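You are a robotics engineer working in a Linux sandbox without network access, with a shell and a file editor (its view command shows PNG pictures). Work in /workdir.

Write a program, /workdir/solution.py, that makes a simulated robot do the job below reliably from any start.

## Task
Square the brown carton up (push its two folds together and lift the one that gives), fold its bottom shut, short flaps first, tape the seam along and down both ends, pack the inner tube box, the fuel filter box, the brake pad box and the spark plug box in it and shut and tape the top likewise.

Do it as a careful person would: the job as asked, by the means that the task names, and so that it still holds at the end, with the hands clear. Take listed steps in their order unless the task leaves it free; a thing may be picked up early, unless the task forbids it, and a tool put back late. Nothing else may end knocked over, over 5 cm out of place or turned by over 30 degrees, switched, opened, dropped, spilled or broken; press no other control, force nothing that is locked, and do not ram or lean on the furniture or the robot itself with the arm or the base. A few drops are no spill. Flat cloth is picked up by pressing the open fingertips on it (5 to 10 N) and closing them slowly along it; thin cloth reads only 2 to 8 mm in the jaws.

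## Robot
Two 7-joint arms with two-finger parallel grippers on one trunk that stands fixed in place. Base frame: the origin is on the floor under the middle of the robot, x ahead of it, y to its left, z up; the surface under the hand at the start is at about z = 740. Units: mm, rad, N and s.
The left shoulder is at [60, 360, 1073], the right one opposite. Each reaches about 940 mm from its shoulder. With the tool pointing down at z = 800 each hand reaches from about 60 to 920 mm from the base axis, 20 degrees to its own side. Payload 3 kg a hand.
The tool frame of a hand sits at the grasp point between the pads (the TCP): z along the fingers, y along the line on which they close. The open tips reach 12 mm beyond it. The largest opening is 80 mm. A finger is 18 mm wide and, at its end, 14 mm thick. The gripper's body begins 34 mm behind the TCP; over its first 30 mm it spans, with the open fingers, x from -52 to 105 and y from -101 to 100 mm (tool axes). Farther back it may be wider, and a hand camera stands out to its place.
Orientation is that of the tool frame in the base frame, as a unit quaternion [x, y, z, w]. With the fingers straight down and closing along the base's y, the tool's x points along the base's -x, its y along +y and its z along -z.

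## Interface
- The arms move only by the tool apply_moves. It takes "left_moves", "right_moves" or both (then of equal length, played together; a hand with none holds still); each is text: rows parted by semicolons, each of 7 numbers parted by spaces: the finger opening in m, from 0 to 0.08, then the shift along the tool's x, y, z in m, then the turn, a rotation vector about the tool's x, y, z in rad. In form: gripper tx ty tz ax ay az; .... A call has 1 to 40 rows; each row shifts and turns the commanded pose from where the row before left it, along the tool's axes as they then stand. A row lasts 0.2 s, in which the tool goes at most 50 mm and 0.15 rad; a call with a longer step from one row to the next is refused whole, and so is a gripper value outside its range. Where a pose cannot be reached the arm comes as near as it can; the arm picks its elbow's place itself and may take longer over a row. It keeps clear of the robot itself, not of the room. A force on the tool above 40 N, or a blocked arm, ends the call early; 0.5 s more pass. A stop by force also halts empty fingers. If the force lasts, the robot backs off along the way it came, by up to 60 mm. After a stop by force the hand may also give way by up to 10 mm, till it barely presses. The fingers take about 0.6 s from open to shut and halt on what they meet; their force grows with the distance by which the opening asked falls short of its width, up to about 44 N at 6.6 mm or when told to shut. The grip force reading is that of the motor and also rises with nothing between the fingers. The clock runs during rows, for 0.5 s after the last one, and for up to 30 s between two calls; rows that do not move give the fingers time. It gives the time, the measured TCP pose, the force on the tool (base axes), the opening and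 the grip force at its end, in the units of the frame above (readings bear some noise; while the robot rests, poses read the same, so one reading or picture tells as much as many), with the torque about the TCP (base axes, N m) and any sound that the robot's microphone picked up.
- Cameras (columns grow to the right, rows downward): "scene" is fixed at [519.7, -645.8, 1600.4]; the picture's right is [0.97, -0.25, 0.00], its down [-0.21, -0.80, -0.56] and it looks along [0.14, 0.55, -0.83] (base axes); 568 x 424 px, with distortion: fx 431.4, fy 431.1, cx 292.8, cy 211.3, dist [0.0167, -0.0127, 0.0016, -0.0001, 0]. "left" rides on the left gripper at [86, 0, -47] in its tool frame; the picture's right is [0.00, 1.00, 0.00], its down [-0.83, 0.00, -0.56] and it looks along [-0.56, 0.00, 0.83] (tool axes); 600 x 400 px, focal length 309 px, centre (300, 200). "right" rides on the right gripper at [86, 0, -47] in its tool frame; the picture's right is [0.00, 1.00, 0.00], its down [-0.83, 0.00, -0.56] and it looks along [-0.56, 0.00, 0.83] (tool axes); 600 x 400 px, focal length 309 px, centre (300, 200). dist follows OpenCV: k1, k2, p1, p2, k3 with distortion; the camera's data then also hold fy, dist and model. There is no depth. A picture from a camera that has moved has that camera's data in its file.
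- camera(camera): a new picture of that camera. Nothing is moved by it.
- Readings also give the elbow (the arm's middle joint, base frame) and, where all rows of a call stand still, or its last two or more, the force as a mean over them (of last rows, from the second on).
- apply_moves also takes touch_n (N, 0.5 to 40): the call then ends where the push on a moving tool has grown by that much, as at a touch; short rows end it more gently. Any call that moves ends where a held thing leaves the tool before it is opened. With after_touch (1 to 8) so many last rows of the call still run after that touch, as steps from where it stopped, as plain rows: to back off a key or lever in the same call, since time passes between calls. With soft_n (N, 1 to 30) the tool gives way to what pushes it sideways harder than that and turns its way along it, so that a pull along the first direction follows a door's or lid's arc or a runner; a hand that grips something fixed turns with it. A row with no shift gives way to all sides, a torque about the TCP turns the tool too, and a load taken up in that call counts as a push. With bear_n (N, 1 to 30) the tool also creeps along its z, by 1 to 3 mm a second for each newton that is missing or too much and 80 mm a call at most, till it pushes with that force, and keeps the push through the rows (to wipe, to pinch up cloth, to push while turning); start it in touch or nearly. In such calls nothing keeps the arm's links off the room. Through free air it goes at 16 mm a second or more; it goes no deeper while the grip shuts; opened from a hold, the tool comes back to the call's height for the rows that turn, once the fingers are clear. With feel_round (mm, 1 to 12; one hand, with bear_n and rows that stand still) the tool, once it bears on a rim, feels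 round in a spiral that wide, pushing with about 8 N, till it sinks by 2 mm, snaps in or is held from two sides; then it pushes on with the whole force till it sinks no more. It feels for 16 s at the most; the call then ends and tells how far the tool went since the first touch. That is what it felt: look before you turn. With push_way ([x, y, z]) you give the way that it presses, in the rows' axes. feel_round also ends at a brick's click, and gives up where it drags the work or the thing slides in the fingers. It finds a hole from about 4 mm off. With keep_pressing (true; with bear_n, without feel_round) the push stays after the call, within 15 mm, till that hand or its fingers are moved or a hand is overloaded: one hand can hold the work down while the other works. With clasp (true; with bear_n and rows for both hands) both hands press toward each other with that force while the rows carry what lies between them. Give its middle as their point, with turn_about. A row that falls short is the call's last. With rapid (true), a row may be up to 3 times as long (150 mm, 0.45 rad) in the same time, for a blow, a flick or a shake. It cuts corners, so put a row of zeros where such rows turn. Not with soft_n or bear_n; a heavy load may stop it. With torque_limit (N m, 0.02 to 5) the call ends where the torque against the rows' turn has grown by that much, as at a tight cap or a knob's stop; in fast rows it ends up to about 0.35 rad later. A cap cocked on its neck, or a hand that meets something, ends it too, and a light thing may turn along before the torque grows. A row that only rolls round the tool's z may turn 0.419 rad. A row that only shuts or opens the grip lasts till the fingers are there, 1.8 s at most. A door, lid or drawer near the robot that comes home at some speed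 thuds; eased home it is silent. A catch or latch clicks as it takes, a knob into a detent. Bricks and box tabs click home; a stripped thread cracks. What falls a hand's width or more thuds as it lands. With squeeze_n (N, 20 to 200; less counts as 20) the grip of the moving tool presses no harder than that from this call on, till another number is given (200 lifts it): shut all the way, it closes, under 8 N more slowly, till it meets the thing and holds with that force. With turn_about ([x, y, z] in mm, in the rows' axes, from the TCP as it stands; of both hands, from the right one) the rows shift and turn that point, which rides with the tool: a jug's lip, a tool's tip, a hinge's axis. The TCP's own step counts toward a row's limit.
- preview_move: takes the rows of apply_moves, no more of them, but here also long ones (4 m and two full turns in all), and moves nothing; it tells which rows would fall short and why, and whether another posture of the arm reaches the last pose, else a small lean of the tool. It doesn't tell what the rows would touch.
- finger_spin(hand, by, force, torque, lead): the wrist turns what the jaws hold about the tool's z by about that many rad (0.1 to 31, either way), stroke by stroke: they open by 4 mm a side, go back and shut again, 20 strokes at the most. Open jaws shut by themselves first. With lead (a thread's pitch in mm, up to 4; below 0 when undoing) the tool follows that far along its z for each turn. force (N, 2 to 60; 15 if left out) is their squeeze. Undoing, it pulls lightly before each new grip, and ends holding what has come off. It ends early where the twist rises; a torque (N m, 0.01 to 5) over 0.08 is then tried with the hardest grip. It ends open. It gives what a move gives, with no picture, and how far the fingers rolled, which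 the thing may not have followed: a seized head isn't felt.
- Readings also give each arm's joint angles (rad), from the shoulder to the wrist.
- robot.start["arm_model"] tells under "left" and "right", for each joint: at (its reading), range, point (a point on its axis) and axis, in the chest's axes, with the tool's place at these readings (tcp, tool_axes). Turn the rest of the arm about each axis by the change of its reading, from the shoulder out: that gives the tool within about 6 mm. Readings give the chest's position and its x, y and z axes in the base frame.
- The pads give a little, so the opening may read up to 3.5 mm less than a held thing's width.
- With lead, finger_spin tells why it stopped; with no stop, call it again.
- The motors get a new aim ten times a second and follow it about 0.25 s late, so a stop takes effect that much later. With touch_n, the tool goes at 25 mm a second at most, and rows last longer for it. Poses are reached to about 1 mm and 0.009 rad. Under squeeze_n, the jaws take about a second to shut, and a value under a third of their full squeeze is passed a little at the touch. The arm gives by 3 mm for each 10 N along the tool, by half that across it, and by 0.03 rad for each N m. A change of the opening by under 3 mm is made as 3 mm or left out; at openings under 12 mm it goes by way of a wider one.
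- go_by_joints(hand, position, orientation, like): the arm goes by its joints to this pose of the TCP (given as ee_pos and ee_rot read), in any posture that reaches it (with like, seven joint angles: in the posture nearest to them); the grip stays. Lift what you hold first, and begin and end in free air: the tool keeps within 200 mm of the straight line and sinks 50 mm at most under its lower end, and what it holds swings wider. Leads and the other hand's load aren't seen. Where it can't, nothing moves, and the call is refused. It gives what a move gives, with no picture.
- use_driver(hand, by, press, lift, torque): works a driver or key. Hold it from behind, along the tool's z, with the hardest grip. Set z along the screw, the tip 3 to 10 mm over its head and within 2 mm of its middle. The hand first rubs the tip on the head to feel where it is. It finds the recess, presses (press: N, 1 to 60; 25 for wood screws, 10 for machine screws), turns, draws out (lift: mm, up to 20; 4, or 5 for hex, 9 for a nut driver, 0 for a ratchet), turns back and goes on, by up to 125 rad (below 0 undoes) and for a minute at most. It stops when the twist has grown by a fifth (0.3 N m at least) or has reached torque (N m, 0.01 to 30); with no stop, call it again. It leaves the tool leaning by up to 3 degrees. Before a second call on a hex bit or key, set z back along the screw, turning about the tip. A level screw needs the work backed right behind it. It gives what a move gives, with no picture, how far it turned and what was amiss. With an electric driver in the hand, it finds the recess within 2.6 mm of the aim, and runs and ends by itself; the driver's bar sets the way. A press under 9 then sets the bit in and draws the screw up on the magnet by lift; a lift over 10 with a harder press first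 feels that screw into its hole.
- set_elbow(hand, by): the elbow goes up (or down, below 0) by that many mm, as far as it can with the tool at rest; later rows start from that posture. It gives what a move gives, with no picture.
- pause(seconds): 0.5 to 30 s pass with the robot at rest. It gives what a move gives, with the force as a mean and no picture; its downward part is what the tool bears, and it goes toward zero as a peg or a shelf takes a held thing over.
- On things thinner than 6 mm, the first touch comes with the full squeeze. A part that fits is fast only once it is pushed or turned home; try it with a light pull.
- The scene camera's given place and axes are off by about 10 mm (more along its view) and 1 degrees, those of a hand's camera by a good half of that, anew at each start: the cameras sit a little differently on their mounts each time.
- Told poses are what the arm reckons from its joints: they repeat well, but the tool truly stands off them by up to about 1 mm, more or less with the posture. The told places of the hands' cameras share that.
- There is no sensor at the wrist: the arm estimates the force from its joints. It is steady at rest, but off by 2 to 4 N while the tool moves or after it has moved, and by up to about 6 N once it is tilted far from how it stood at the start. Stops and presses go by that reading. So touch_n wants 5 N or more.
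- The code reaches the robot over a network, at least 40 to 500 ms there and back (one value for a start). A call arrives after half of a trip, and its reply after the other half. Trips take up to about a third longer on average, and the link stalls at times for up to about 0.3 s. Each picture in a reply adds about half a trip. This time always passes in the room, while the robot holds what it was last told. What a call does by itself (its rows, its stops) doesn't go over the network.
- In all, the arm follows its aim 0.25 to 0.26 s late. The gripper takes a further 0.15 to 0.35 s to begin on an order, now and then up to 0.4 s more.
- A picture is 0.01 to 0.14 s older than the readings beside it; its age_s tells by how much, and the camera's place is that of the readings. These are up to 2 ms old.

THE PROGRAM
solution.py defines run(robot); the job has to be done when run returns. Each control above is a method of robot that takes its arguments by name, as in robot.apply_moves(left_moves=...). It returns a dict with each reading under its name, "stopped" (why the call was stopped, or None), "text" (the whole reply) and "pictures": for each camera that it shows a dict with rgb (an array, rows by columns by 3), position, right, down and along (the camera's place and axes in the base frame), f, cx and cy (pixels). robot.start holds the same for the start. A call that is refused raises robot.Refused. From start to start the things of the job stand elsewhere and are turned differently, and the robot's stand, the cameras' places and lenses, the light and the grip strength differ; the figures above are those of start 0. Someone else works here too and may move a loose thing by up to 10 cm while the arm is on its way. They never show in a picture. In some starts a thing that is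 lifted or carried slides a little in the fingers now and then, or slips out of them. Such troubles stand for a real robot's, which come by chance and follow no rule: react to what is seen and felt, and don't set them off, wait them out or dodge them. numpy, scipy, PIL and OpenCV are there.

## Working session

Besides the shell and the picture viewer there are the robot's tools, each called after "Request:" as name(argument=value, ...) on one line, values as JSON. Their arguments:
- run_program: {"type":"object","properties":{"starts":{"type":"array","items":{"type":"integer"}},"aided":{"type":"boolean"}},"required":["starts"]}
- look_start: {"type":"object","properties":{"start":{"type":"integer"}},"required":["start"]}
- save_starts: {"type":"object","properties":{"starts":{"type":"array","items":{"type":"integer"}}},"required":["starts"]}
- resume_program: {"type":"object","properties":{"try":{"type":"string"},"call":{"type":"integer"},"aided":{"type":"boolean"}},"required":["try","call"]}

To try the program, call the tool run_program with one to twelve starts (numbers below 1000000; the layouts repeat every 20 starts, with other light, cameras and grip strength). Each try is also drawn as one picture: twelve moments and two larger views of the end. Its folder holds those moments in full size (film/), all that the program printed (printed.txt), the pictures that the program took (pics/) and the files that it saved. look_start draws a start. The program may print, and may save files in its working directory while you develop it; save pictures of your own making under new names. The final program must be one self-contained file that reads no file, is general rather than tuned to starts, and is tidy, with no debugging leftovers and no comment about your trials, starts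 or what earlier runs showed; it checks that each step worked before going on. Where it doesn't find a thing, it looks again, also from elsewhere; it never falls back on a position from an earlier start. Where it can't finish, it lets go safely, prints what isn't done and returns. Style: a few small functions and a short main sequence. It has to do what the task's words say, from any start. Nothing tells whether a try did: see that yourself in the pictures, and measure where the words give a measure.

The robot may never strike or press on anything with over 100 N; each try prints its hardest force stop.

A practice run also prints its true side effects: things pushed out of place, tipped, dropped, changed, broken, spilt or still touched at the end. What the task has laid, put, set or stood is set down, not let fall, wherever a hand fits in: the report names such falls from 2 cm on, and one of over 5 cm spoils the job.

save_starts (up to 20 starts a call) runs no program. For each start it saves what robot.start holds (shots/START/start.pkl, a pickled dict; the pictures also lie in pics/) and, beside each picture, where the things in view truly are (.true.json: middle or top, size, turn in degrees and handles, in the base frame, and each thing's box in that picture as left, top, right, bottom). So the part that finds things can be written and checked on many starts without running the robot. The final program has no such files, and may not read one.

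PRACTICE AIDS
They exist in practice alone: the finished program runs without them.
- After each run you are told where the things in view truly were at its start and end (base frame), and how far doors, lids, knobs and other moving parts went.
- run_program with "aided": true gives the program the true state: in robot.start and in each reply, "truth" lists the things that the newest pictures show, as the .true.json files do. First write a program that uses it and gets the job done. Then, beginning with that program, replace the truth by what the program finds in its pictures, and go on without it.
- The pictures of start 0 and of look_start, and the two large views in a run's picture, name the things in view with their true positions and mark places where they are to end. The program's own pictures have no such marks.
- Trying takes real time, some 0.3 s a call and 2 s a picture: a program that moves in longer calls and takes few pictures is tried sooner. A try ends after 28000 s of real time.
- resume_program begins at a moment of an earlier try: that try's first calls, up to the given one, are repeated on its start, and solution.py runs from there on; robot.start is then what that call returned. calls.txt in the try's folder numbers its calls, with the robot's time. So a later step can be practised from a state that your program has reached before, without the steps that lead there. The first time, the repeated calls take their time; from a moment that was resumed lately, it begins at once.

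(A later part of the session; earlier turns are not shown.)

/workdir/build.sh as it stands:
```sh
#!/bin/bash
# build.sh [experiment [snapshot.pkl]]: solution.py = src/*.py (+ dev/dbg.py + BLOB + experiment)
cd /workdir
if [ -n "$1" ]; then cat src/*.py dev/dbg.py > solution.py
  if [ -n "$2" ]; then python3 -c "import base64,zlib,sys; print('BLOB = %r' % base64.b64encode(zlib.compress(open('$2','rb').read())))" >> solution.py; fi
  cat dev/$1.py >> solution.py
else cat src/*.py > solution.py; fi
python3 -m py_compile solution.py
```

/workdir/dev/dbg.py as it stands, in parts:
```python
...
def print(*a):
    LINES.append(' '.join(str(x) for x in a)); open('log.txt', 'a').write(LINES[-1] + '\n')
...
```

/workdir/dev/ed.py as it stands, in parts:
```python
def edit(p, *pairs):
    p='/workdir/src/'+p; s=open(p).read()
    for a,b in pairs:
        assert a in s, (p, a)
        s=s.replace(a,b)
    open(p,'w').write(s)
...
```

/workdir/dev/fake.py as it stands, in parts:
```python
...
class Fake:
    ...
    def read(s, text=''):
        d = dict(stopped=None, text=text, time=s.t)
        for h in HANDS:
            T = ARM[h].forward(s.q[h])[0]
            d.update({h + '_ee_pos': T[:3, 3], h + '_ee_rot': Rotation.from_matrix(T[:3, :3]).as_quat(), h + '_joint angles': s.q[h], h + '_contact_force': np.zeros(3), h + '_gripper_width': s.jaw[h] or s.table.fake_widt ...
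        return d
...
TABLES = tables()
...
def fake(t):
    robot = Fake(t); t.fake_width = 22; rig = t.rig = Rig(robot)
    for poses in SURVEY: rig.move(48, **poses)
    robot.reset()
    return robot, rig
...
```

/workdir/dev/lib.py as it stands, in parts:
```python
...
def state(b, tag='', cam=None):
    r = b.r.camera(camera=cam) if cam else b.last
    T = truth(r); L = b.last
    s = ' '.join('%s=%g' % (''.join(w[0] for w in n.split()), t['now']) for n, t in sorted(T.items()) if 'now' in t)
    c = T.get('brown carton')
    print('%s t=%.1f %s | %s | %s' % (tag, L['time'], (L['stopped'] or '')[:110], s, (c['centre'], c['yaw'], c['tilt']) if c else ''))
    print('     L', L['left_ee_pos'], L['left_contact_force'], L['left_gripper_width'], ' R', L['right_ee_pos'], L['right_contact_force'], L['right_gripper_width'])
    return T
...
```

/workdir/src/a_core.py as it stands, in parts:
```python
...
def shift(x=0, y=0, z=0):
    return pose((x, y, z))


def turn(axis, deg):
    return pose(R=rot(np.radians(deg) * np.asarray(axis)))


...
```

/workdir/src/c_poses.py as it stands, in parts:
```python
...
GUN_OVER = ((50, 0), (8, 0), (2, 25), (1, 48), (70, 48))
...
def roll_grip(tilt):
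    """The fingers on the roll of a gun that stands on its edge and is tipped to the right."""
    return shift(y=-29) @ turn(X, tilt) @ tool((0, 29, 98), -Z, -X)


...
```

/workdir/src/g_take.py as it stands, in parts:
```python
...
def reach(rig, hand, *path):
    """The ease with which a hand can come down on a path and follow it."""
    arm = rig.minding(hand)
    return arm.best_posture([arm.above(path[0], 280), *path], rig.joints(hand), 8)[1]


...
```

```bash
cd /workdir; cat src/f_carton.py src/g_take.py
```

```text
# ---------------------------------------------------------------- squaring, turning and folding the carton

def drag(rig, table, there):
    """Both hands press on the flat carton and slide it."""
    edge = table.carton.frame
    rig.bring(together([drag_poses(edge, 80), drag_poses(edge, 9), drag_poses(there, 9)]), 200, jaw=40)
    if table.check(table.carton, *HANDS):
        edge = table.carton.frame
        rig.move(12, **drag_poses(edge, 17))
        rig.move(6, 0.03, 2, {'bear_n': 6}, **together([drag_poses(edge, 17)] * 8 + [drag_poses(there, 17)]))
        rig.go(**drag_poses(there, 80))
        table.carton.become(flat_shape, there)
        table.check(table.carton, *HANDS)


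def open_up(rig, table):
    """Pushes the flat carton's folds together and lifts them until it has opened."""
    carton, spot = table.carton, table.spot
    beside = fold_poses(carton.frame, 0, 0, press=-6)
    rig.bring(together([lifted(beside, 80), beside] + [fold_poses(*s) for s in opening_stages(carton.frame, spot)[::2]]), 200, jaw=40)
    if not table.check(carton, *HANDS):
        raise Trouble('the carton has been moved')
    edge = carton.frame
    beside = fold_poses(edge, 0, 0, press=-6)
    rig.go(**lifted(beside, 45))
    pushes = [lifted(fold_poses(edge, 0, 0, press=mm), up) for mm, up in ((6, 0), (6, 0), (6, 6), (6, 6), (13, 6), (15, 8))]
    stuck = rig.move(8, **beside) or rig.move(4, **together(pushes)) \
        or rig.move(8, **together([fold_poses(*stage) for stage in opening_stages(edge, spot)]))
    for hand, step in (('right', shift(y=-48, z=24)), ('left', shift(y=36, z=18))):
        rig.move(5, **{hand: shift(z=40) @ rig.aim[hand] if stuck else step @ rig.aim[hand]})
    rig.move(**{h: shift(y=30 * SIDE[h], z=60) @ rig.aim[h] for h in HANDS})
    carton.become(lying_shape(130), spot, 20)
    if not table.inspect((flat_shape, edge)):
        raise Trouble('the carton has not opened')


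@persistent
def square_up(rig, table):
    for tolerance in (1, 16, 25):
        there = plan_edge(table)
        mm, rad = gap(there, table.carton.frame)
        if mm + 100 * rad < tolerance:
            break
        drag(rig, table, there)
    open_up(rig, table)


@persistent
def flip(rig, table, name, there, shape, *angles):
    """Clasps the carton by its long walls and sets it down there, turned by a quarter turn into this shape."""
    carton = table.carton
    here, before = carton.frame, (carton.shape, carton.frame, *carton.state[3:])
    lean = 0 if name == 'tip' else np.tan(np.radians(carton.state[3]))
    near = flip_poses(name, here @ shift(y=155 * lean), there, 0, 0, -6 - 30 * abs(lean))
    wide = {h: here @ shift(y=SIDE[h] * (22 + max(0, SIDE[h] * 50 * lean))) @ inv(here) @ T for h, T in near.items()}
    held, way = flip_poses(name, here, there, 0, 0, 4), flip_way(name, here, there)
    rig.bring(together([lifted(wide, 100), wide] + way), 300, jaw=44)
    cut = rig.move(**wide) or rig.move(10, **near) or rig.move(4, **held) \
        or rig.move(15, 0.08, 0, {'clasp': True, 'bear_n': 14}, **together(way))
    if cut:
        rig.move(5, **{h: rig.aim[h] @ shift(z=-25) for h in HANDS})
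    else:
        rig.move(5, **together([flip_poses(name, here, there, 90, 1, squeeze) for squeeze in (-4, -25)]))
    rig.move(**lifted(rig.aim, 60))
    carton.become(shape, there, *angles)
    if not table.inspect(before):
        raise Trouble('the carton has not turned over')


@persistent
def straighten(rig, table, side, there, tolerance):
    """If the standing carton is off its place, both hands slide it there between them."""
    carton, z = table.carton, max(HINGE[side] - 55, 90)
    for _ in range(3):
        mm, rad = gap(carton.frame, there)
        if max(mm, 210 * rad) < tolerance:
            return
        wide = wall_poses(carton.frame, z, 15)
        way = [wall_poses(frame, z, mm) for frame, mm in ((carton.frame, -1), (there, -1), (there, 15))]
        rig.bring(together([lifted(wide, 80), wide] + way), HINGE[side] + 110, jaw=80)
        if not rig.move(**wide):
            rig.move(5, 0.03, **together(way))
        rig.move(**lifted(rig.aim, 80))
        carton.become(carton.shape, there, *carton.state[3:])
        table.inspect()


def rim_of(table, side):
    return table.carton.frame @ shift(z=HINGE[side])


def flap_states(table, side, skew):
    """The carton with its flaps at each stage of their folding."""
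    stages = (0, 0, 0), (0, -52, -52), (58, -52, -52), (58, -52, 45), (58, 45, 45), (85, 80, 80)
    return [(open_shape(side), table.carton.frame, skew, *angles) for angles in stages]


@persistent
def spread_flaps(rig, table, side):
    """The long flaps are bent outward until they stay out of the hands' way."""
    arc = [spread_poses(rim_of(table, side), angle) for angle in (-10, *range(0, 111, 10), 90, 70, 50, 35)]
    rig.bring(together([lifted(arc[0], 50)] + arc), HINGE[side] + 140, jaw=60)
    if not rig.move(15, **arc[0]):
        rig.move(15, **together(arc[1:]))
    rig.move(**lifted(rig.aim, 70))
    table.carton.state[5:] = -52
    table.inspect(flap_states(table, side, table.carton.state[3])[0])
    if table.carton.state[5:].max() > -40:
        raise Trouble('the long flaps do not stay spread')


def crease_short_flaps(rig, table, side):
    """Both short flaps are folded past shut, so that they stay well folded."""
    arc = [short_flap_poses(rim_of(table, side), *step) for step in SHORT_ARC]
    rig.bring(together([lifted(arc[0], 50)] + arc), HINGE[side] + 140, jaw=80)
    rig.go(**arc[0])
    rig.go(12, **together(arc[1:]))
    rig.go(**lifted(rig.aim, 70))
    table.carton.state[4] = 58
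    if not table.inspect(flap_states(table, side, table.carton.state[3])[1]):
        raise Trouble('the short flaps have not folded')


def fold_long_flaps(rig, table, side):
    """The left hand holds the short flaps down for the right long flap, which the right hand then keeps shut, and folds the left one."""
    rim, height = rim_of(table, side), HINGE[side] + 120
    left, right = ([long_flap_pose(rim, hand, *step) for step in LONG_ARC] for hand in HANDS)
    holds = [short_hold(rim, 60), short_hold(rim, -2)] if table.carton.state[5] < -35 else []
    rig.jaw.update(left=80, right=40)
    rig.travel('right', [shift(z=40) @ right[0]] + right, height, holds + [left[-2]])
    rig.travel('left', (holds or [shift(z=100) @ left[0]]) + left, height, right[-2:])
    for z, rig.jaw['left'] in ((24, 80), (12, 73), (-2, 66)) if holds else ():
        rig.go(10, left=short_hold(rim, z))
    rig.go(right=right[0])
    rig.go(12, right=right[1:-1])
    rig.go(6, right=right[-1])
    if holds:
        rig.go(left=[short_hold(rim, z, y) for y, z in ((52, 16), (88, 50), (120, 100))])
    rig.jaw['left'] = 40
    rig.go(left=[raised(left[0], HINGE[side] + 100), left[0]])
    rig.go(12, rest=12, left=left[1:-1])
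    rig.go(12, left=[left[-3], left[-5], shift(z=70) @ left[-5]])


def hold_shut(rig, table, side, skew):
    """The left hand takes over from the right one and holds both long flaps down."""
    rim = rim_of(table, side)
    ends = [end_hold(rim, z, y) for y, z in END_ARC]
    rig.jaw['left'] = 80
    rig.travel('left', ends + step_aside(rim), HINGE[side] + 120)
    rig.go(left=ends[1])
    rig.go(10, left=ends[2:])
    rig.go(right=rim @ shift(y=-60, z=80) @ inv(rim) @ rig.aim['right'])
    table.carton.become(shut_shape(side, skew), table.carton.frame)
    if not table.inspect(*flap_states(table, side, skew)[2:5], hands=['right']):
        raise Trouble('the flaps are not shut')


# ---------------------------------------------------------------- taking things
# A way is a path of the hand in a thing's frame that begins with the grip.

def reach(rig, hand, *path):
    """The ease with which a hand can come down on a path and follow it."""
    arm = rig.minding(hand)
    return arm.best_posture([arm.above(path[0], 280), *path], rig.joints(hand), 8)[1]


def opening(width):
    return max(width + 18, 44)


def plan_take(rig, hand, room, frame, ways, width, margin):
    """The way to take a thing at this frame that has the most room and ease, or None."""
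    best = 0.04, None
    for way in ways:
        free = room(apply(frame @ way[0], hand_points(opening(width))))
        if free > margin:
            best = max(best, (min(free / 60, reach(rig, hand, *(frame @ T for T in way))), way), key=lambda entry: entry[0])
    return best[1]


def plan_shove(rig, table, hand, thing, suits):
    """The hand's pose on a thing and the shortest slide to a frame that suits, or None."""
    room, fist = table.room(thing), hand_points(0)
    body = stacked(footprint(thing.parts()), 10, 10)
    least = min(room(body), 6) - 2
    presses = [shove_pose(thing, yaw, lean) for lean in (0, 32, -32) for yaw in range(0, 360, 30)]
    presses = [press for press in presses if room(apply(press, fist)) > 5 and reach(rig, hand, press) > 0.15]
    for slide in (mm * np.array([cos(a), sin(a), 0]) for mm in range(20, 171, 15) for a in range(0, 360, 15) if presses):
        if table.overhang(thing.frame[None, :3, 3] + slide + 50 * unit(slide)) == 0 \
                and min(room(body + s * slide) for s in np.linspace(0.1, 1, 7)) >= least and suits(pose(slide) @ thing.frame):
            frees = [min(12, *(room(apply(press, fist) + s * slide) for s in (0, 0.5, 1))) for press in presses]
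            for k in np.argsort(np.negative(frees), kind='stable'):
                if frees[k] > 5 and reach(rig, hand, presses[k], pose(slide) @ presses[k]) > 0.1:
                    return presses[k], slide


def shove(rig, table, hand, thing, suits):
    """The fingertips press on a thing and slide it to a frame that suits. Tells whether there is such a frame."""
    plan = plan_shove(rig, table, hand, thing, suits)
    if plan:
        press, slide = shift(z=4) @ plan[0], plan[1]
        rig.jaw[hand] = 0
        rig.travel(hand, [shift(z=90) @ press, press, pose(slide) @ press], 280)
        if table.check(thing, hand):
            rig.move(12, **{hand: press})
            rig.move(8, 0.03, 2, {'bear_n': 12 if thing is table.gun else 6}, **{hand: [press] * 6 + [pose(slide) @ press]})
            rig.go(**{hand: shift(z=90) @ rig.aim[hand]})
            thing.state[:2] += slide[:2]
            table.check(thing, hand)
    return bool(plan)


def grasp(rig, table, hand, thing, ways, width, squeeze):
    """One attempt to grip a thing, which is that wide between the fingers. Gives the way that was chosen if it has worked."""
    room = table.room(thing)
    way = plan_take(rig, hand, room, thing.frame, ways, width, 4)
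    if way is None:
        if not shove(rig, table, hand, thing, lambda frame: plan_take(rig, hand, room, frame, ways, width, 12)):
            raise Trouble('there is no room to take the ' + thing.name)
        return None
    rig.jaw[hand] = opening(width)
    rig.travel(hand, [shift(z=100) @ thing.frame @ way[0]] + [thing.frame @ T for T in way], 280)
    if table.check(thing, hand):
        take = thing.frame @ way[0]
        rig.go(**{hand: shift(z=35) @ take})
        if not rig.move(10, options={'touch_n': 10}, **{hand: take}):
            rig.grip(squeeze, **{hand: 0})
            if abs(rig.width(hand) - width) < 6:
                return way
        rig.grip(**{hand: opening(width)})
        rig.move(**{hand: shift(z=100) @ take})
        table.check(thing, hand)


def carry_aside(rig, table, box, suits):
    """A box is lifted over its neighbours to the nearest frame that suits. Tells whether there is such a frame."""
    length, width, _ = box.size
    ways, room = box_ways(box_grip(box, 0, length / 2, 6)), table.room(box)
    rim, body = solid((-length / 2 - 10, length / 2 + 10), (-width / 2 - 10, width / 2 + 10), (0, 0), 200), solid(*np.c_[-box.size, box.size] / 2)
    places = [place(*state) for state in block(range(350, 851, 20), range(-60, 301, 20), range(-65, 90, 30))]
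    there = next((frame for frame in sorted(places, key=lambda frame: gap(frame, box.frame)[0])
                  if table.overhang(apply(frame, rim)) == 0 and room(apply(frame, body)) > 15 and suits(frame)
                  and plan_take(rig, 'left', room, frame, ways, width, 8)), None)
    if there is not None and grasp(rig, table, 'left', box, ways, width, 20):
        put = there @ plan_take(rig, 'left', room, there, ways, width, 0)[0]
        rig.travel('left', [shift(z=80) @ put, put], 140)
        rig.go(left=shift(z=15) @ put)
        rig.move(4, options={'touch_n': 8}, left=put)
        rig.grip(left=opening(width))
        rig.go(left=shift(z=100) @ put)
        box.become(box.shape, there)
        table.check(box, 'left')
    return there is not None


def place_test(rig, table, thing, work):
    """A function that tells whether a thing at some frame is out of the work's way and can be taken beside the standing carton."""
    if thing is table.gun:
        hand, ways, width, shape, gone = 'right', [[GUN_GRIP]], HANDLE, shut_shape('bottom', 0)(), []
    else:
        hand, ways, width = 'left', box_ways(box_grip(thing, *BOX_GRIPS[PACKING[thing.name][1]])), thing.size[1]
        shape, gone = open_shape('top')(0, 0, -55, -55), table.boxes[:table.boxes.index(thing)]
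    room = table.room(table.carton, thing, *gone, planned=[apply(table.stand('top'), part) for part in shape])
    body = apply(inv(thing.frame), filled(thing.parts()))
    return lambda frame, margin=14: work(apply(frame, body)) > margin and plan_take(rig, hand, room, frame, ways, width, margin)


def move_one_aside(rig, table, misplaced):
    """One of some things, each with its place's test, is slid or else carried to where the test is passed."""
    return any(shove(rig, table, 'right' if thing is table.gun else 'left', thing, suits) for thing, suits in misplaced) \
        or any(carry_aside(rig, table, thing, suits) for thing, suits in misplaced if thing is not table.gun)


@persistent
def make_room(rig, table):
    """Chooses a work spot that can be cleared for the carton and the hands, and clears it."""
    for table.spot in plan_spots(table):
        work = room_from(np.vstack([apply(table.spot, work_points()), opening_points(plan_edge(table), table.spot)]))
        for _ in range(10):
            tests = [(thing, place_test(rig, table, thing, work)) for thing in sorted(table.loose, key=lambda thing: -gap(thing.frame, table.spot)[0])]
            misplaced = [(thing, suits) for thing, suits in tests if not suits(thing.frame, 7)]
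            table.home = table.gun.frame
            if not misplaced:
                return
            if not move_one_aside(rig, table, misplaced):
                break
```

```bash
cd /workdir; cat src/h_tape.py src/i_pack.py src/j_main.py; cat dev/dbg.py dev/full.py dev/all.sh
```

```text
# ---------------------------------------------------------------- taping

def turn_gun_over(rig, table):
    """The gun is lifted by its handle's end, so that it hangs, and is laid down at its home the other way over."""
    gun = table.gun
    ways = [[hang_pose(-1, camera, *point) for point in GUN_UP] for camera in (X, -X)]
    way = grasp(rig, table, 'right', gun, ways, HANDLE, 20)
    if way:
        down = [table.home @ hang_pose(1, -X if way is ways[0] else X, *point) for point in GUN_DOWN]
        rig.go(20, right=[gun.frame @ T for T in way[1:]])
        rig.travel('right', down, 0)
        rig.go(15, 0.08, right=down[1:])
        lay_gun_down(rig, table)


def lay_gun_flat(rig, table):
    """The gun stands on its edge. It is carried by its roll to a place near its home and is tipped over there."""
    ways = [[table.home @ shift(x, 70, z) @ roll_grip(tilt) for z, tilt in GUN_OVER] for x in (0, -60, -120, -180)]
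    over = max(ways, key=lambda way: min(0.15, reach(rig, 'right', *way)))
    if grasp(rig, table, 'right', table.gun, [[roll_grip(0)]], 50, 200):
        rig.travel('right', over, 330)
        rig.go(12, 0.08, right=over[1:-1])
        rig.grip(right=80)
        rig.go(12, right=over[-1])
        table.seek(table.gun, *HANDS)


def lay_gun_down(rig, table):
    rig.grip(right=60)
    rig.move(right=shift(z=100) @ rig.aim['right'])
    table.gun.become(table.gun.sides[0], table.home)
    table.check(table.gun, 'right')


def take_gun(rig, table):
    gun = table.gun
    for _ in range(6):
        if gun.shape in gun.sides[2:]:
            lay_gun_flat(rig, table)
        elif gun.shape is gun.sides[1]:
            turn_gun_over(rig, table)
        elif grasp(rig, table, 'right', gun, [[GUN_GRIP]], HANDLE, 200):
            return rig.go(15, right=shift(z=80) @ rig.aim['right'])
    raise Trouble('cannot pick the tape gun up')


def bring_gun_home(rig, table, last):
    """The gun is laid back where it was taken from or, the last time, where it lay at first if there is room. If it has
    left the fingers, it is first found and picked up."""
    room, body = table.room(table.gun), apply(table.origin, np.vstack(gun_shape()()))
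    if last and room(body) > 12 and plan_take(rig, 'right', room, table.origin, [[GUN_GRIP]], HANDLE, 12):
        table.home = table.origin
    gun, grip, lost = table.gun, table.home @ GUN_GRIP, not rig.holds('right')
    for _ in range(6):
        try:
            if lost:
                rig.grip(right=60)
                table.seek(gun, *HANDS)
            if not rig.holds('right'):
                mm, rad = gap(gun.frame, table.home)
                if gun.shape is gun.sides[0] and mm < 25 and rad < 0.2:
                    return
                take_gun(rig, table)
            rig.travel('right', [shift(z=90) @ grip, grip], 300)
            rig.go(right=shift(z=25) @ grip)
            rig.move(6, options={'touch_n': 10}, right=shift(z=1) @ grip)
            lay_gun_down(rig, table)
            lost = False
        except Trouble as why:
            print('The tape gun: %s.' % why)
            lost = not rig.holds('right')
    raise Failure('cannot put the tape gun back')


def roll(rig, rim, *way, step=8):
    """The roller runs along a way of (x, z, lean). Tells whether tape was heard coming off the roll."""
    rig.go(50, right=roller_path(rim, way, step))
    if abs(rig.width('right') - HANDLE) > 4:
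        raise Trouble('the gun has turned in the fingers')
    return rig.heard('rip')


def lay_tape(rig, rim, *way, step=8):
    if not roll(rig, rim, *way, step=step) or rig.heard('snap'):
        raise Trouble('the tape has not been laid in one piece')


def press_on_end(rig, rim, xs, away, first, last, lean):
    """The roller runs on an end wall from one height to another, ever nearer until the tape takes. Gives its x."""
    for x in xs:
        if roll(rig, rim, (away, first, lean), (x, first, lean), (x, last, lean)):
            return x
        roll(rig, rim, (x, last, lean), (away, last, lean), (away, first, lean))
    raise Trouble('the tape does not take on an end of the carton')


def tape_seam(rig, table, side):
    """The gun runs up the far end, along the seam and down the near end, where its blade cuts. The left hand
    holds the flaps shut, first ahead of it and then beside it."""
    rim = rim_of(table, side)
    ways = [roller_pose(rim, *point) for point in ((135, -LEG, 6), (100, 18, 0), (0, 9, 0), (-130, 0, 54), (-112, -LEG, 54), (-125, -LEG, 38))]
    rig.travel('right', ways, HINGE[side] + 200, [side_hold(rim, 0)])
    x = press_on_end(rig, rim, (111, 106, 101), 135, -LEG, -30, 6)
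    edge = apply(inv(rim) @ rig.pose('right') @ inv(GUN_GRIP), ROLLER)[0] - 17
    lay_tape(rig, rim, (x, -30, 6), (x, -2, 6), (x, 18, 4), (edge, 19, 0), (edge, 9, 0), (edge - 10, 9, 0), step=3)
    lay_tape(rig, rim, (edge - 10, 9, 0), (50, 9, 0))
    rig.go(left=step_aside(rim))
    rig.go(5, left=side_hold(rim, -8))
    lay_tape(rig, rim, (50, 9, 0), (10, 9, 0), (-90, 9, 54))
    roll(rig, rim, (-90, 9, 54), (-120, 9, 54), (-130, 0, 54), (-130, -12, 54))
    x = press_on_end(rig, rim, (-113, -108, -103), -130, -12, -34, 54)
    roll(rig, rim, (x, -34, 54), (x, -LEG, 54))
    roll(rig, rim, (x, -LEG, 54), (x, -LEG, 38))
    roll(rig, rim, (x, -LEG, 38), (-130, 5 - LEG, 42), (-130, 25, 50), (-70, 80, 10))


# ---------------------------------------------------------------- packing

def heights(boxes, points):
    """How high the packed boxes or the floor reach under some points."""
    tops = np.full(len(points), TABLE + FLOOR)
    for box in boxes:
        over = (np.abs(apply(inv(box.frame), points)[:, :2]) < box.size[:2] / 2 + 2.5).all(1)
        tops[over] = np.maximum(tops[over], box.parts()[0][:, 2].max())
    return tops


def plan_put(rig, table, hand, box, grip):
    """The best way to set a box that is held by this grip into the carton: a cost, the grip, the hand's pose and the
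    height at which the box comes to rest. A good one lets it settle by little, where it lies steady and well under the flaps."""
    length, width, height = box.size
    underside, options = solid((-length / 2, length / 2), (-width / 2, width / 2), (0, 0), 8), []
    fingers = solid((-9, 9), (-width / 2 - 20, width / 2 + 20), (12, 12))
    for x, y in block((-47, -37, -27, -17, -7, 7, 17, 27, 37, 47), np.clip(range(-30, 31, 4), width / 2 - 48, 48 - width / 2), [0])[:, :2]:
        put = put_pose(table.carton.frame, x, y)
        points = np.vstack([apply(put @ inv(grip), underside), apply(put, fingers)])
        tops = heights(table.packed, points)
        put = shift(z=max(0, (tops - points[:, 2]).max() + 1)) @ put
        rest = tops[:len(underside)].max()
        bearing = underside[tops[:len(underside)] > rest - 6, :2]
        steady = min(-bearing.min(0).max(), bearing.max(0).min())
        fall = apply(put @ inv(grip), (0, 0, height / 2))[2] - rest - height / 2
        stray = abs(y - PACKING[box.name][0]) / 4 + abs(abs(x) - 25) / 10
        options.append((fall + stray + 2 * max(0, 14 - steady) + 3 * max(0, rest + height - TABLE - 80), grip, put, rest - TABLE))
    options.sort(key=lambda option: option[0])
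    return next((option for option in options if reach(rig, hand, option[2]) > 0.05), options[0])


def plan_packing(rig, table, hand, box):
    """The best way to set a box into the carton among those with a grip for which there is room."""
    options = sorted((plan_put(rig, table, hand, box, box_grip(box, *way)) for way in BOX_GRIPS), key=lambda option: option[0])
    room = table.room(box)
    return next((option for option in options if option[0] < options[0][0] + 18
                 and plan_take(rig, hand, room, box.frame, box_ways(option[1]), box.size[1], 4)), options[0])[1:]


def is_inside(rig, table, hand, box, x):
    """Looks into the carton. If the box is there, it counts as packed, where it is seen to lie."""
    rig.travel(hand, [peer_pose(table.carton.frame, x)], 262)
    views = table.look(hand)
    inside = footprint([apply(table.carton.frame, block((-LONG / 2, LONG / 2), (-SHORT / 2, SHORT / 2), [0]))])
    if (top_view(views, box.colour, 30)[0] * inside).sum() * CELL ** 2 < 300:
        return False
    box.ground = 'brown'
    if not table.track(box, views):
        bases = {FLOOR} | {other.parts()[0][:, 2].max() - TABLE for other in table.packed}
        find_any_side(box, views, inside, [box_shape(*np.ptp(side()[0], axis=0), base) for side in box.sides for base in bases])
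    table.loose.remove(box)
    table.packed.append(box)
    return True


@persistent
def pack_box(rig, table, box):
    hand = 'left' if apply(inv(table.carton.frame), box.frame[:3, 3])[1] > -60 else 'right'
    grip, put, rest = plan_packing(rig, table, hand, box)
    width = box.size[1]
    if not grasp(rig, table, hand, box, box_ways(grip), width, 20):
        raise Trouble('the %s is not in the fingers' % box.name)
    try:
        rig.travel(hand, [shift(z=60) @ put, put], 280)
        rig.move(8, options={'touch_n': 8}, **{hand: put})
        rig.grip(**{hand: width + 10})
        box.become(box_shape(*box.size, rest), put @ inv(grip))
    except Trouble as why:
        print('The %s: %s.' % (box.name, why))
        rig.let_go()
    if not is_inside(rig, table, hand, box, apply(inv(table.carton.frame), put[:3, 3])[0]):
        table.seek(box, *HANDS)
        table.inspect()
        raise Trouble('the %s is not in the carton' % box.name)


# ---------------------------------------------------------------- the job

def shut_and_tape(rig, table, side):
    """After a mishap the gun is brought home, and the flaps are shut from where they stand and taped anew."""
    carton, skew = table.carton, table.carton.state[3]
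    for _ in range(6):
        try:
            if carton.state[5:].max() < -35:
                crease_short_flaps(rig, table, side)
                skew = carton.state[3]
            fold_long_flaps(rig, table, side)
            hold_shut(rig, table, side, skew)
            take_gun(rig, table)
            table.home = table.gun.frame
            tape_seam(rig, table, side)
            taped = True
        except Trouble as why:
            print('Shutting the %s: %s.' % (side, why))
            rig.move(right=shift(z=100) @ rig.aim['right'])
            taped = False
        rig.move(left=pose(60 * carton.frame[:3, 1] + 90 * Z) @ rig.aim['left'])
        stages = flap_states(table, side, skew)
        carton.become(*((shut_shape(side, skew), carton.frame) if taped else stages[4]))
        bring_gun_home(rig, table, last=taped and side == 'top')
        if table.inspect(*stages[1:5 if taped else 6]) and taped:
            return
    raise Failure('the %s is not taped' % side)


def run(robot):
    rig = Rig(robot)
    table = Table(rig)
    try:
        table.survey()
        make_room(rig, table)
        square_up(rig, table)
        flip(rig, table, 'stand', table.stand('bottom'), open_shape('bottom'), 0, 0, 0, 0)
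        straighten(rig, table, 'bottom', table.stand('bottom'), 35)
        spread_flaps(rig, table, 'bottom')
        shut_and_tape(rig, table, 'bottom')
        straighten(rig, table, 'bottom', table.stand('taped'), 15)
        flip(rig, table, 'tip', table.spot, lying_shape(59), 0)
        flip(rig, table, 'right', table.stand('top'), open_shape('top'), 0, 0, 0, 0)
        straighten(rig, table, 'top', table.stand('top'), 35)
        spread_flaps(rig, table, 'top')
        for box in table.boxes:
            pack_box(rig, table, box)
        table.inspect()
        shut_and_tape(rig, table, 'top')
    except (Trouble, Failure) as why:
        print('Not done: %s.' % why)
        rig.let_go()


# ---------------------------------------------------------------- dev only
import pickle
np.set_printoptions(precision=1, suppress=True, linewidth=200)
def truth(r): return {t['name'].replace('brown carton ', ''): t for t in r.get('truth', [])}
def angles(T): return ' '.join('%s=%.0f' % (''.join(w[0] for w in n.split()), t['now']) for n, t in sorted(T.items()) if 'now' in t and abs(t['now']) > 1.5 and n not in ('back wall', 'right wall'))
def heard(rig): return ' '.join(l for l in rig.now['text'].split('\n') if 'heard' in l)
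def log(rig, tag, cam=None):
    L = rig.now; T = truth(rig.robot.camera(camera=cam) if cam else L); c = T.get('brown carton')
    print('%s t=%.0f %s| %s | %s FL %s FR %s' % (tag, L['time'], (L['stopped'] or '')[:60], angles(T), '%s y%.0f t%.0f' % (np.array(c['centre']).astype(int), c['yaw'], c['tilt']) if c else '', rig.force('left'), rig.force('right')), heard(rig))
    return T
class Counted:
    def __init__(s, robot): s.r, s.n, s.start, s.Refused, s.T = robot, 0, robot.start, robot.Refused, {}
    def __getattr__(s, k):
        def call(**a):
            try: out = getattr(s.r, k)(**a)
            except s.Refused as why: print('   #%d refused %s: %s' % (s.n, k, str(why)[:110])); raise
            s.n += 1
            if k == 'camera': s.T.update(truth(out))
            else:
                odd = [l for l in out['text'].split('\n') if 'heard' in l or 'out of reach' in l or not (':' in l[:24] and l.split(':')[0].split('_')[0].split()[0] in ('time', 'left', 'right', 'chest')) and l.strip() and not l.startswith(('truth', '[{'))]
                odd = [l for l in odd if not any(w in l for w in ('pressed toward', 'crept', 'mean over', 'joints allow', 'stops so far'))]
                if odd: print('   #%d t=%.0f %s' % (s.n, out['time'], ' / '.join(odd)[:170]))
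            return out
        return call
_rig_init = Rig.__init__
def _init(self, robot): _rig_init(self, Counted(robot))
Rig.__init__ = _init
def true_of(T, thing):
    if thing.name != 'carton':
        t = T.get(thing.name) or T.get('blue ' + thing.name); return t and np.r_[t['centre'][:2], t['yaw'], t['centre'][2] - TABLE, t['tilt']]
    a, b = T.get('left wall'), T.get('right wall')
    if not (a and b): return None
    return np.r_[(np.array(a['centre'][:2]) + b['centre'][:2]) / 2, T['brown carton']['yaw'] if 'brown carton' in T else np.nan]
_track = Table.track
def track(self, thing, views):
    b = thing.state.copy(); ok = _track(self, thing, views); R = self.rig.robot
    print('  #%d t=%.0f see %s %s %.2f was %s is %s true %s %s' % (R.n, self.rig.now['time'], thing.name.split()[0], ok, agreement(thing, views), b[:3], thing.state, true_of(R.T, thing), angles(R.T) if thing is self.carton else '')); R.T = {}
    return ok
Table.track = track
def snapshot(rig, table, tag):
    pickle.dump(dict(aim=rig.aim, jaw=rig.jaw, mounts=table.mounts, area=table.area, other=table.other, spot=table.spot, home=table.home, origin=table.origin, states=[t.state for t in [table.carton, table.gun] + table.boxes], shapes=[t.shape()[0] for t in table.boxes], loose=[t.name for t in table.loose]), open('snap_%d.pkl' % rig.robot.n, 'wb'))
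    print('== %s done at call %d t=%.0f' % (tag, rig.robot.n, rig.now['time']))
def restore(robot, blob, shape):
    import base64, zlib
    d = pickle.loads(zlib.decompress(base64.b64decode(blob))); rig = Rig(robot); table = Table(rig)
    rig.aim, rig.jaw, table.mounts, table.area, table.other, table.spot = (d[k] for k in ('aim', 'jaw', 'mounts', 'area', 'other', 'spot'))
    for t, s in zip([table.carton, table.gun] + table.boxes, d['states']): t.state = s
    table.home = d.get('home', table.gun.frame); table.origin = d.get('origin', table.home)
    for t, c in zip(table.boxes, d['shapes']):
        t.shape = box_shape(*np.ptp(c, axis=0), c[:, 2].min())
        if t.name not in d['loose']: table.packed.append(t); t.ground = 'brown'
    table.loose = [t for t in table.loose if t.name in d['loose']]; table.carton.shape = shape
    return rig, table
def _wrap(name):
    f = globals().get(name)
    def g(rig, table, *a, **k):
        out = f(rig, table, *a, **k); snapshot(rig, table, name + ' ' + ' '.join(str(getattr(x, 'name', x)) for x in a[:1] if not isinstance(x, np.ndarray))); return out
    if f: globals()[name] = g
for _n in ('drag', 'square_up', 'flip', 'crease_short_flaps', 'fold_long_flaps', 'hold_shut', 'straighten', 'take_gun', 'turn_gun_over', 'bring_gun_home', 'tape_seam', 'spread_flaps', 'pack_box', 'make_room', 'carry_aside'): _wrap(_n)
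def verbose(rig, frame):
    """logs the carton's true place in the frame after every move"""
    move = rig.move
    def logged(*a, **k):
        out = move(*a, **k); n = rig.robot.n; rig.robot.camera(camera='scene'); T = rig.robot.T; rig.robot.T = {}; rig.robot.n = n
        w = T.get('back wall') or T.get('brown carton'); c = T.get('brown carton')
        p = apply(inv(frame), c['centre']) if c else np.zeros(3); R = frame[:3, :3].T
        print(' #%d %s c%s y%s %s | L%s R%s' % (n, '+'.join(h[0] + str(apply(inv(frame), rig.pose(h)[:3, 3]).astype(int)) for h in HANDS if h in k), p[:2], c and c['yaw'], angles(T), R @ rig.force('left'), R @ rig.force('right')), apart(rig))
        return out
    rig.move = logged
def apart(rig):
    def skeleton(h):
        T, P, A = rig.arm[h].forward(rig.joints(h)); H = hand_points(rig.width(h)); H = H[H[:, 2] > -105][::2]
        return {'fore': rig.arm[h].forearm(P, A), 'wrist': hand_balls(T)[:3], 'hand': np.c_[apply(T, H), np.zeros(len(H))]}
    L, R = skeleton('left'), skeleton('right')
    return ' '.join('%s%s%d' % (a[0], b[0], d) for d, a, b in sorted(((cdist(a[:, :3], b[:, :3]) - a[:, 3:] - b[:, 3]).min(), na, nb) for na, a in L.items() for nb, b in R.items())[:2] if d < 50)
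_shove = shove
def shove(rig, table, hand, thing, suits):
    b = thing.state.copy(); ok = _shove(rig, table, hand, thing, suits); print('== shove', thing.name, ok, thing.state - b); return ok
def peek(rig, hand, eye, target, height=300, side=None):
    along = unit(np.subtract(target, eye)); best = None
    for a in range(0, 360, 30):
        up = unit(np.cross(along, Z)); R0 = np.column_stack([up, np.cross(along, up), along]) @ rot(np.radians(a) * Z)
        M = pose((86, 0, -47), np.column_stack([(0, 1, 0), unit((-0.83, 0, -0.56)), unit((-0.56, 0, 0.83))]))
        T = pose(eye, R0) @ inv(M)
        if T[2, 2] < -0.3 and apply(T, hand_points(80))[:, 2].min() > TABLE + 90:
            e = rig.arm[hand].best_posture([T], rig.joints(hand), 6)[1] - 0.3 * gap(T, rig.aim[hand])[1]
            if best is None or e > best[0]: best = e, T
    rig.travel(hand, [best[1]], height); rig.robot.camera(camera=hand)
def gun_log(rig, rim, tag):
    h = heard(rig); rig.robot.T = {}; rig.robot.camera(camera='scene'); T = rig.robot.T; g = T.get('blue tape gun'); s = ''
    if g:
        N = rig.pose('right') @ inv(GUN_GRIP); v = apply(inv(N), g['handles'][0]) - apply(inv(N), g['centre'])
        s = 'tw %.1f piv %.1f c%s' % (np.degrees(np.arctan2(-v[1], -v[0]) - np.arctan2(18.3, 92.9)), np.degrees(np.arctan2(v[2], -v[0])), apply(inv(N), g['centre']) + (38.5, 9, -29))
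    c = T.get('brown carton')
    print(tag, s, 'w%.1f' % rig.width('right'), rim[:3, :3].T @ rig.force('right'), ' '.join('%.0f' % t['now'] for n, t in sorted(T.items()) if n in ('back bottom flap', 'front bottom flap', 'back top flap', 'front top flap')), apply(inv(rim), c['centre'])[:2] if c else '', h[6:40], apart(rig))
_roll = roll
def roll(rig, rim, *way, **k):
    ok = _roll(rig, rim, *way, **k); gun_log(rig, rim, '  #%d %s' % (rig.robot.n, np.round(way[-1]))); return ok
import builtins, traceback
LINES = []
def print(*a):
    LINES.append(' '.join(str(x) for x in a)); open('log.txt', 'a').write(LINES[-1] + '\n')
def digest():
    keep = [l for l in LINES if any(w in l for w in ('stopped', 'refused', 'thud', 'leant', 'Not done', 'The ', 'Shutting', 'Trying', ' False ', 'Error', 'reach', 'end t='))]
    builtins.print('\n'.join(l[:170] for l in keep[-12:]))
_run = run
_put = bring_gun_home
def bring_gun_home(rig, table, last):
    _put(rig, table, last)
    if PEEK:
        rim = pose(table.carton.frame[:3, 3] + (table.carton.parts()[0][:, 2].max() - TABLE) * Z, table.carton.frame[:3, :3])
        try:
            peek(rig, 'left', apply(rim, (-215, 130, 90)), apply(rim, (-108, 0, -30)), 330); peek(rig, 'left', apply(rim, (215, 130, 90)), apply(rim, (108, 0, -30)), 330)
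        except Exception as e: print('peek', e)
PEEK = True
def run(robot):
    try: _run(robot)
    except Exception: print('Error', traceback.format_exc()[-600:])
    T = truth(robot.camera(camera='scene')); print('end t=%.0f' % robot.pause(seconds=0.5)['time'], angles(T)); digest()
cd /workdir; (timeout 280 python3 -u dev/t7.py q 0 1 2 3 4 5 6 7 8 9 > /tmp/a.txt 2>&1 & timeout 280 python3 -u dev/t7.py q 10 11 12 13 14 15 16 17 18 19 > /tmp/b.txt 2>&1; wait); cat /tmp/a.txt /tmp/b.txt | cut -c1-150 | sed 's/^ *//; s/  */ /g' | uniq | tr '\n' ';' | sed 's/layout/\nL/g' | cut -c1-600
```

```bash
cd /workdir; cat dev/ed.py; cat dev/t7.py; cat dev/t10.py | head -40; cat dev/fake.py
```

```text
def edit(p, *pairs):
    p='/workdir/src/'+p; s=open(p).read()
    for a,b in pairs:
        assert a in s, (p, a)
        s=s.replace(a,b)
    open(p,'w').write(s)
def between(p, a, b, new):
    p='/workdir/src/'+p; s=open(p).read(); i=s.index(a); j=s.index(b, i) if b else len(s)
    open(p,'w').write(s[:i]+new+s[j:])
# t7.py q|v layouts...: the whole job on the kinematic stand-in
exec(open('/workdir/dev/fake.py').read())
import sys, copy
VERBOSE = sys.argv[1] == 'v'
def is_inside(rig, table, hand, box, x):
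    rig.travel(hand, [peer_pose(table.carton.frame, x)], 262); table.loose.remove(box); table.packed.append(box)
    print('       ', box.name, apply(inv(table.carton.frame), box.frame[:3, 3])[:2], box.parts()[0][:, 2].min() - TABLE) if VERBOSE else 0
    return True
_shove = shove
def shove(rig, table, hand, thing, *a):
    b = thing.state.copy(); ok = _shove(rig, table, hand, thing, *a); print('     shove', thing.name.split()[0], (thing.state - b)[:2].astype(int)) if ok else 0; return ok
_carry = carry_aside
def carry_aside(rig, table, thing, *a):
    b = thing.state.copy(); table.fake_width = thing.size[1]; ok = _carry(rig, table, thing, *a); print('     carry', thing.name.split()[0], thing.state.astype(int)) if ok else 0; return ok
_drag = drag
def drag(rig, table, there): b = table.carton.state.copy(); _drag(rig, table, there); print('     drag', table.carton.state - b)
def tape(rig, t, side):
    t.fake_width = 22; step(crease_short_flaps, rig, t, side); step(fold_long_flaps, rig, t, side); step(hold_shut, rig, t, side, 2); t.home = t.gun.frame; step(take_gun, rig, t, ignore=(t.gun,))
    step(tape_seam, rig, t, side, ignore=(t.gun,)); rig.move(left=pose(60 * t.carton.frame[:3, 1] + 90 * Z) @ rig.aim['left']); step(bring_gun_home, rig, t, side == 'top', ignore=(t.gun,)); t.inspect()
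def job(n, t):
    robot, rig = fake(t); t0 = time.time(); print('layout', n)
    step(make_room, rig, t, ignore=t.loose); print('spot', t.spot[:2, 3].astype(int), '%.0fs' % (time.time() - t0)); step(square_up, rig, t)
    step(flip, rig, t, 'stand', t.stand('bottom'), open_shape('bottom'), 0, 0, 0, 0); step(spread_flaps, rig, t, 'bottom')
    t.carton.state[:3] += (3, 5, 4); tape(rig, t, 'bottom')
    t.carton.become(shut_shape('bottom', 2), t.stand('bottom') @ shift(10, 12) @ turn(Z, 11))
    step(straighten, rig, t, 'bottom', t.stand('taped'), 15)
    step(flip, rig, t, 'tip', t.spot, lying_shape(59), 0)
    step(flip, rig, t, 'right', t.stand('top'), open_shape('top'), 0, 0, 0, 0); step(spread_flaps, rig, t, 'top'); t.carton.state[:3] += (-2, -3, -3)
    for box in t.boxes:
        t.fake_width = box.size[1]; step(pack_box, rig, t, box, ignore=(box,))
    t.inspect(); tape(rig, t, 'top'); print('   cpu %.0f' % (time.time() - t0)) if VERBOSE else 0
for n in map(int, sys.argv[2:]): job(n, TABLES[n])
exec(open('/workdir/dev/fake.py').read())
for n, t in TABLES.items():
    robot, rig = fake(t); print(n, t.gun.state.astype(int), ['%.2f' % reach(rig, 'right', *[t.home @ shift(x, 70, z) @ roll_grip(tilt) for z, tilt in GUN_OVER]) for x in (0, -60, -120, -180)])
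# kinematic stand-in for the robot: reach, arm-to-arm clearance and room per step
__name__ = 'x'; exec(open('/workdir/dev/t4.py').read())
class Fake:
    class Refused(Exception): pass
    def __init__(s, table):
        s.q = {h: Q0[h].copy() for h in HANDS}; s.cmd = {h: ARM[h].forward(s.q[h])[0] for h in HANDS}; s.jaw = dict(left=80, right=80)
        s.t, s.calls, s.table, s.ignore, s.extra = 0, 0, table, (), {}; s.reset(); s.start = dict(S0, **s.read())
    def reset(s): s.ease, s.near, s.room, s.hops, s.roomf = (9, ''), (999,), (99, ''), 0, None
    def read(s, text=''):
        d = dict(stopped=None, text=text, time=s.t)
        for h in HANDS:
            T = ARM[h].forward(s.q[h])[0]
            d.update({h + '_ee_pos': T[:3, 3], h + '_ee_rot': Rotation.from_matrix(T[:3, :3]).as_quat(), h + '_joint angles': s.q[h], h + '_contact_force': np.zeros(3), h + '_gripper_width': s.jaw[h] or s.table.fake_width})
        return d
    def note(s, hands):
        if s.roomf is None: s.roomf = room_without(s.table, s.ignore)
        for h in hands:
            s.ease = min(s.ease, (round(float(ARM[h].ease(s.q[h])), 2), h[0] + str(s.calls)))
            P = apply(ARM[h].forward(s.q[h])[0], np.vstack([hand_points(s.jaw[h] or s.table.fake_width)] + s.extra.get(h, [])))
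            s.room = min(s.room, (round(s.roomf(P)), h[0] + str(s.calls)))
        s.near = min([s.near] + [a + (s.calls,) for a in apart(s.q['left'], s.q['right']) if a[0] < 5 or a[1:] != ('hand', 'hand')])
    def apply_moves(s, **a):
        rows = {h: [np.array(r.split(), float) for r in a[h + '_moves'].split(';')] for h in HANDS if h + '_moves' in a}; text = ''; s.calls += 1
        for k in range(len(next(iter(rows.values())))):
            for h, R in rows.items():
                r = R[k]; assert np.linalg.norm(r[1:4]) <= 0.05 and np.linalg.norm(r[4:]) <= 0.15
                s.jaw[h] = r[0] * 1000; s.cmd[h] = s.cmd[h] @ pose(r[1:4] * 1000, rot(r[4:])); q = ARM[h].solve(s.cmd[h], s.q[h], 15)
                if q is None: text = 'out of reach ' + h
                else: s.q[h] = q
            s.t += 0.2
            if k % 2 or k == len(R) - 1: s.note(rows)
        if text:
            print('      !! call %d %s' % (s.calls, text))
            for h in rows: s.cmd[h] = ARM[h].forward(s.q[h])[0]
        s.t += 0.8
        return s.read(text)
    def go_by_joints(s, hand, position, like, orientation):
        q0, s.calls = s.q[hand], s.calls + 1; s.hops += 1
        tree = cKDTree(np.vstack([filled(s.table.carton.parts()), s.table.other])); worst = 999; z0 = min(ARM[hand].forward(q0)[0][2, 3], position[2]); sink = 0
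        for k in np.linspace(0, 1, 13)[1:]:
            s.q[hand] = q0 + k * (np.array(like) - q0); s.note([hand]); T = ARM[hand].forward(s.q[hand])[0]; P = hand_points(80)[::3]; sink = max(sink, z0 - T[2, 3])
            if s.jaw[hand] == 0 and s.table.fake_width == 22 and hand == 'right': P = np.vstack([P, apply(inv(GUN_GRIP), np.vstack(gun_shape()()))])
            worst = min(worst, tree.query(apply(T, P))[0].min())
        if worst < 45: print('   SWING %s call %d clear %d sink %d' % (hand, s.calls, worst, sink))
        s.cmd[hand] = ARM[hand].forward(s.q[hand])[0]; s.t += 4
        return s.read()
    def pause(s, seconds): s.t += seconds; return s.read()
    def report(s, tag):
        bad = s.ease[0] < 0.05 or (s.near[0] < (5 if s.near[1:3] == ("hand", "hand") else 15)) or s.room[0] < 4
        if bad or VERBOSE: print('  %s %-26s t=%3.0f ease %s near %s room %s hops %d' % ('!!' if bad else '  ', tag, s.t, s.ease, s.near, s.room, s.hops))
        s.reset()
def room_without(t, ignore):
    keep = t.loose; t.loose = [x for x in keep if x not in ignore]; f = t.room(t.carton); t.loose = keep; return f
VERBOSE = True; Rig.heard = lambda s, x: x == 'rip'
TABLES = tables()
Table.look = lambda self, *h: []
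agreement = lambda thing, views: 1.0
Table.track = lambda self, thing, views: True
def fake(t):
    robot = Fake(t); t.fake_width = 22; rig = t.rig = Rig(robot)
    for poses in SURVEY: rig.move(48, **poses)
    robot.reset()
    return robot, rig
def step(f, rig, table, *a, ignore=()):
    rig.robot.ignore = ignore; rig.robot.roomf = None
    try: f(rig, table, *a)
    except (Trouble, Failure) as why: print('  TROUBLE', why)
    rig.robot.report(next(k for k, v in globals().items() if v is f) + ' ' + ' '.join(str(getattr(x, 'name', x)) for x in a[:1] if not isinstance(x, (np.ndarray, bool))))
```

```bash
cd /workdir; cat > dev/t10.py <<'E'
exec(open('/workdir/dev/fake.py').read())
for n, t in TABLES.items():
    robot, rig = fake(t); print(n, t.gun.state.astype(int), ' | '.join(' '.join('%.2f' % max(0,reach(rig, 'right', *[t.home @ turn(Z, a) @ shift(x, 70, z) @ roll_grip(tilt) for z, tilt in GUN_OVER])) for x in (0, -60, -120, -180, -240)) for a in (0, -30)))
E
timeout 500 python3 dev/t10.py
```

```text
0 [ 678 -570   10] 0.50 0.50 0.50 0.50 0.35 | 0.50 0.50 0.50 0.50 0.38
1 [ 687 -497   29] 0.36 0.50 0.50 0.50 0.41 | 0.50 0.50 0.50 0.48 0.29
2 [ 590 -441    0] 0.50 0.50 0.35 0.16 0.02 | 0.50 0.50 0.38 0.21 0.03
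3 [ 686 -637    0] 0.41 0.50 0.50 0.50 0.43 | 0.50 0.50 0.50 0.50 0.49
4 [ 801 -553   -5] 0.00 0.50 0.50 0.50 0.50 | 0.23 0.50 0.50 0.50 0.50
5 [ 574 -469   -3] 0.50 0.50 0.31 0.12 0.02 | 0.50 0.50 0.35 0.18 0.00
6 [ 779 -519  -16] 0.50 0.50 0.50 0.50 0.50 | 0.44 0.50 0.50 0.50 0.34
7 [ 627 -470   10] 0.50 0.50 0.44 0.26 0.09 | 0.50 0.50 0.50 0.35 0.19
8 [ 700 -498   22] 0.43 0.50 0.50 0.50 0.39 | 0.50 0.50 0.50 0.50 0.35
9 [ 745 -595  -12] 0.49 0.50 0.50 0.50 0.50 | 0.49 0.50 0.50 0.50 0.50
10 [ 679 -570   10] 0.50 0.50 0.50 0.50 0.36 | 0.50 0.50 0.50 0.50 0.38
11 [ 689 -590   21] 0.00 0.46 0.50 0.50 0.49 | 0.50 0.50 0.50 0.50 0.38
12 [ 704 -542   20] 0.19 0.50 0.50 0.50 0.45 | 0.50 0.50 0.50 0.50 0.39
13 [ 665 -444    5] 0.50 0.50 0.50 0.38 0.19 | 0.50 0.50 0.50 0.44 0.27
14 [ 787 -598   28] 0.00 0.00 0.00 0.00 0.08 | 0.00 0.33 0.50 0.50 0.50
15 [ 520 -529   24] 0.45 0.31 0.18 0.07 0.02 | 0.50 0.37 0.18 0.02 0.00
16 [ 697 -584    4] 0.47 0.50 0.50 0.50 0.41 | 0.50 0.50 0.50 0.50 0.46
17 [ 702 -512   32] 0.00 0.45 0.50 0.50 0.50 | 0.50 0.50 0.50 0.50 0.34
18 [ 638 -585   -2] 0.50 0.50 0.50 0.40 0.22 | 0.50 0.50 0.50 0.48 0.31
19 [ 570 -529   -5] 0.50 0.50 0.33 0.15 0.02 | 0.50 0.50 0.41 0.23 0.04
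```

```bash
cd /workdir; python3 - <<'E'
exec(open('/workdir/dev/ed.py').read())
edit('h_tape.py', ("""    ways = [[table.home @ shift(x, 70, z) @ roll_grip(tilt) for z, tilt in GUN_OVER] for x in (0, -60, -120, -180)]
""", """    spots = [table.home @ turn(Z, yaw) @ shift(x, 70) for yaw in (0, -30) for x in (0, -60, -120)]
    ways = [[spot @ shift(z=z) @ roll_grip(tilt) for z, tilt in GUN_OVER] for spot in spots]
"""))
edit('i_pack.py', ("'the %s is not in the fingers'", "'the %s has not been gripped yet'"))
E
cp -r src old/src_101; ./build.sh; wc solution.py
```

```text
 1584 10176 77104 solution.py
```

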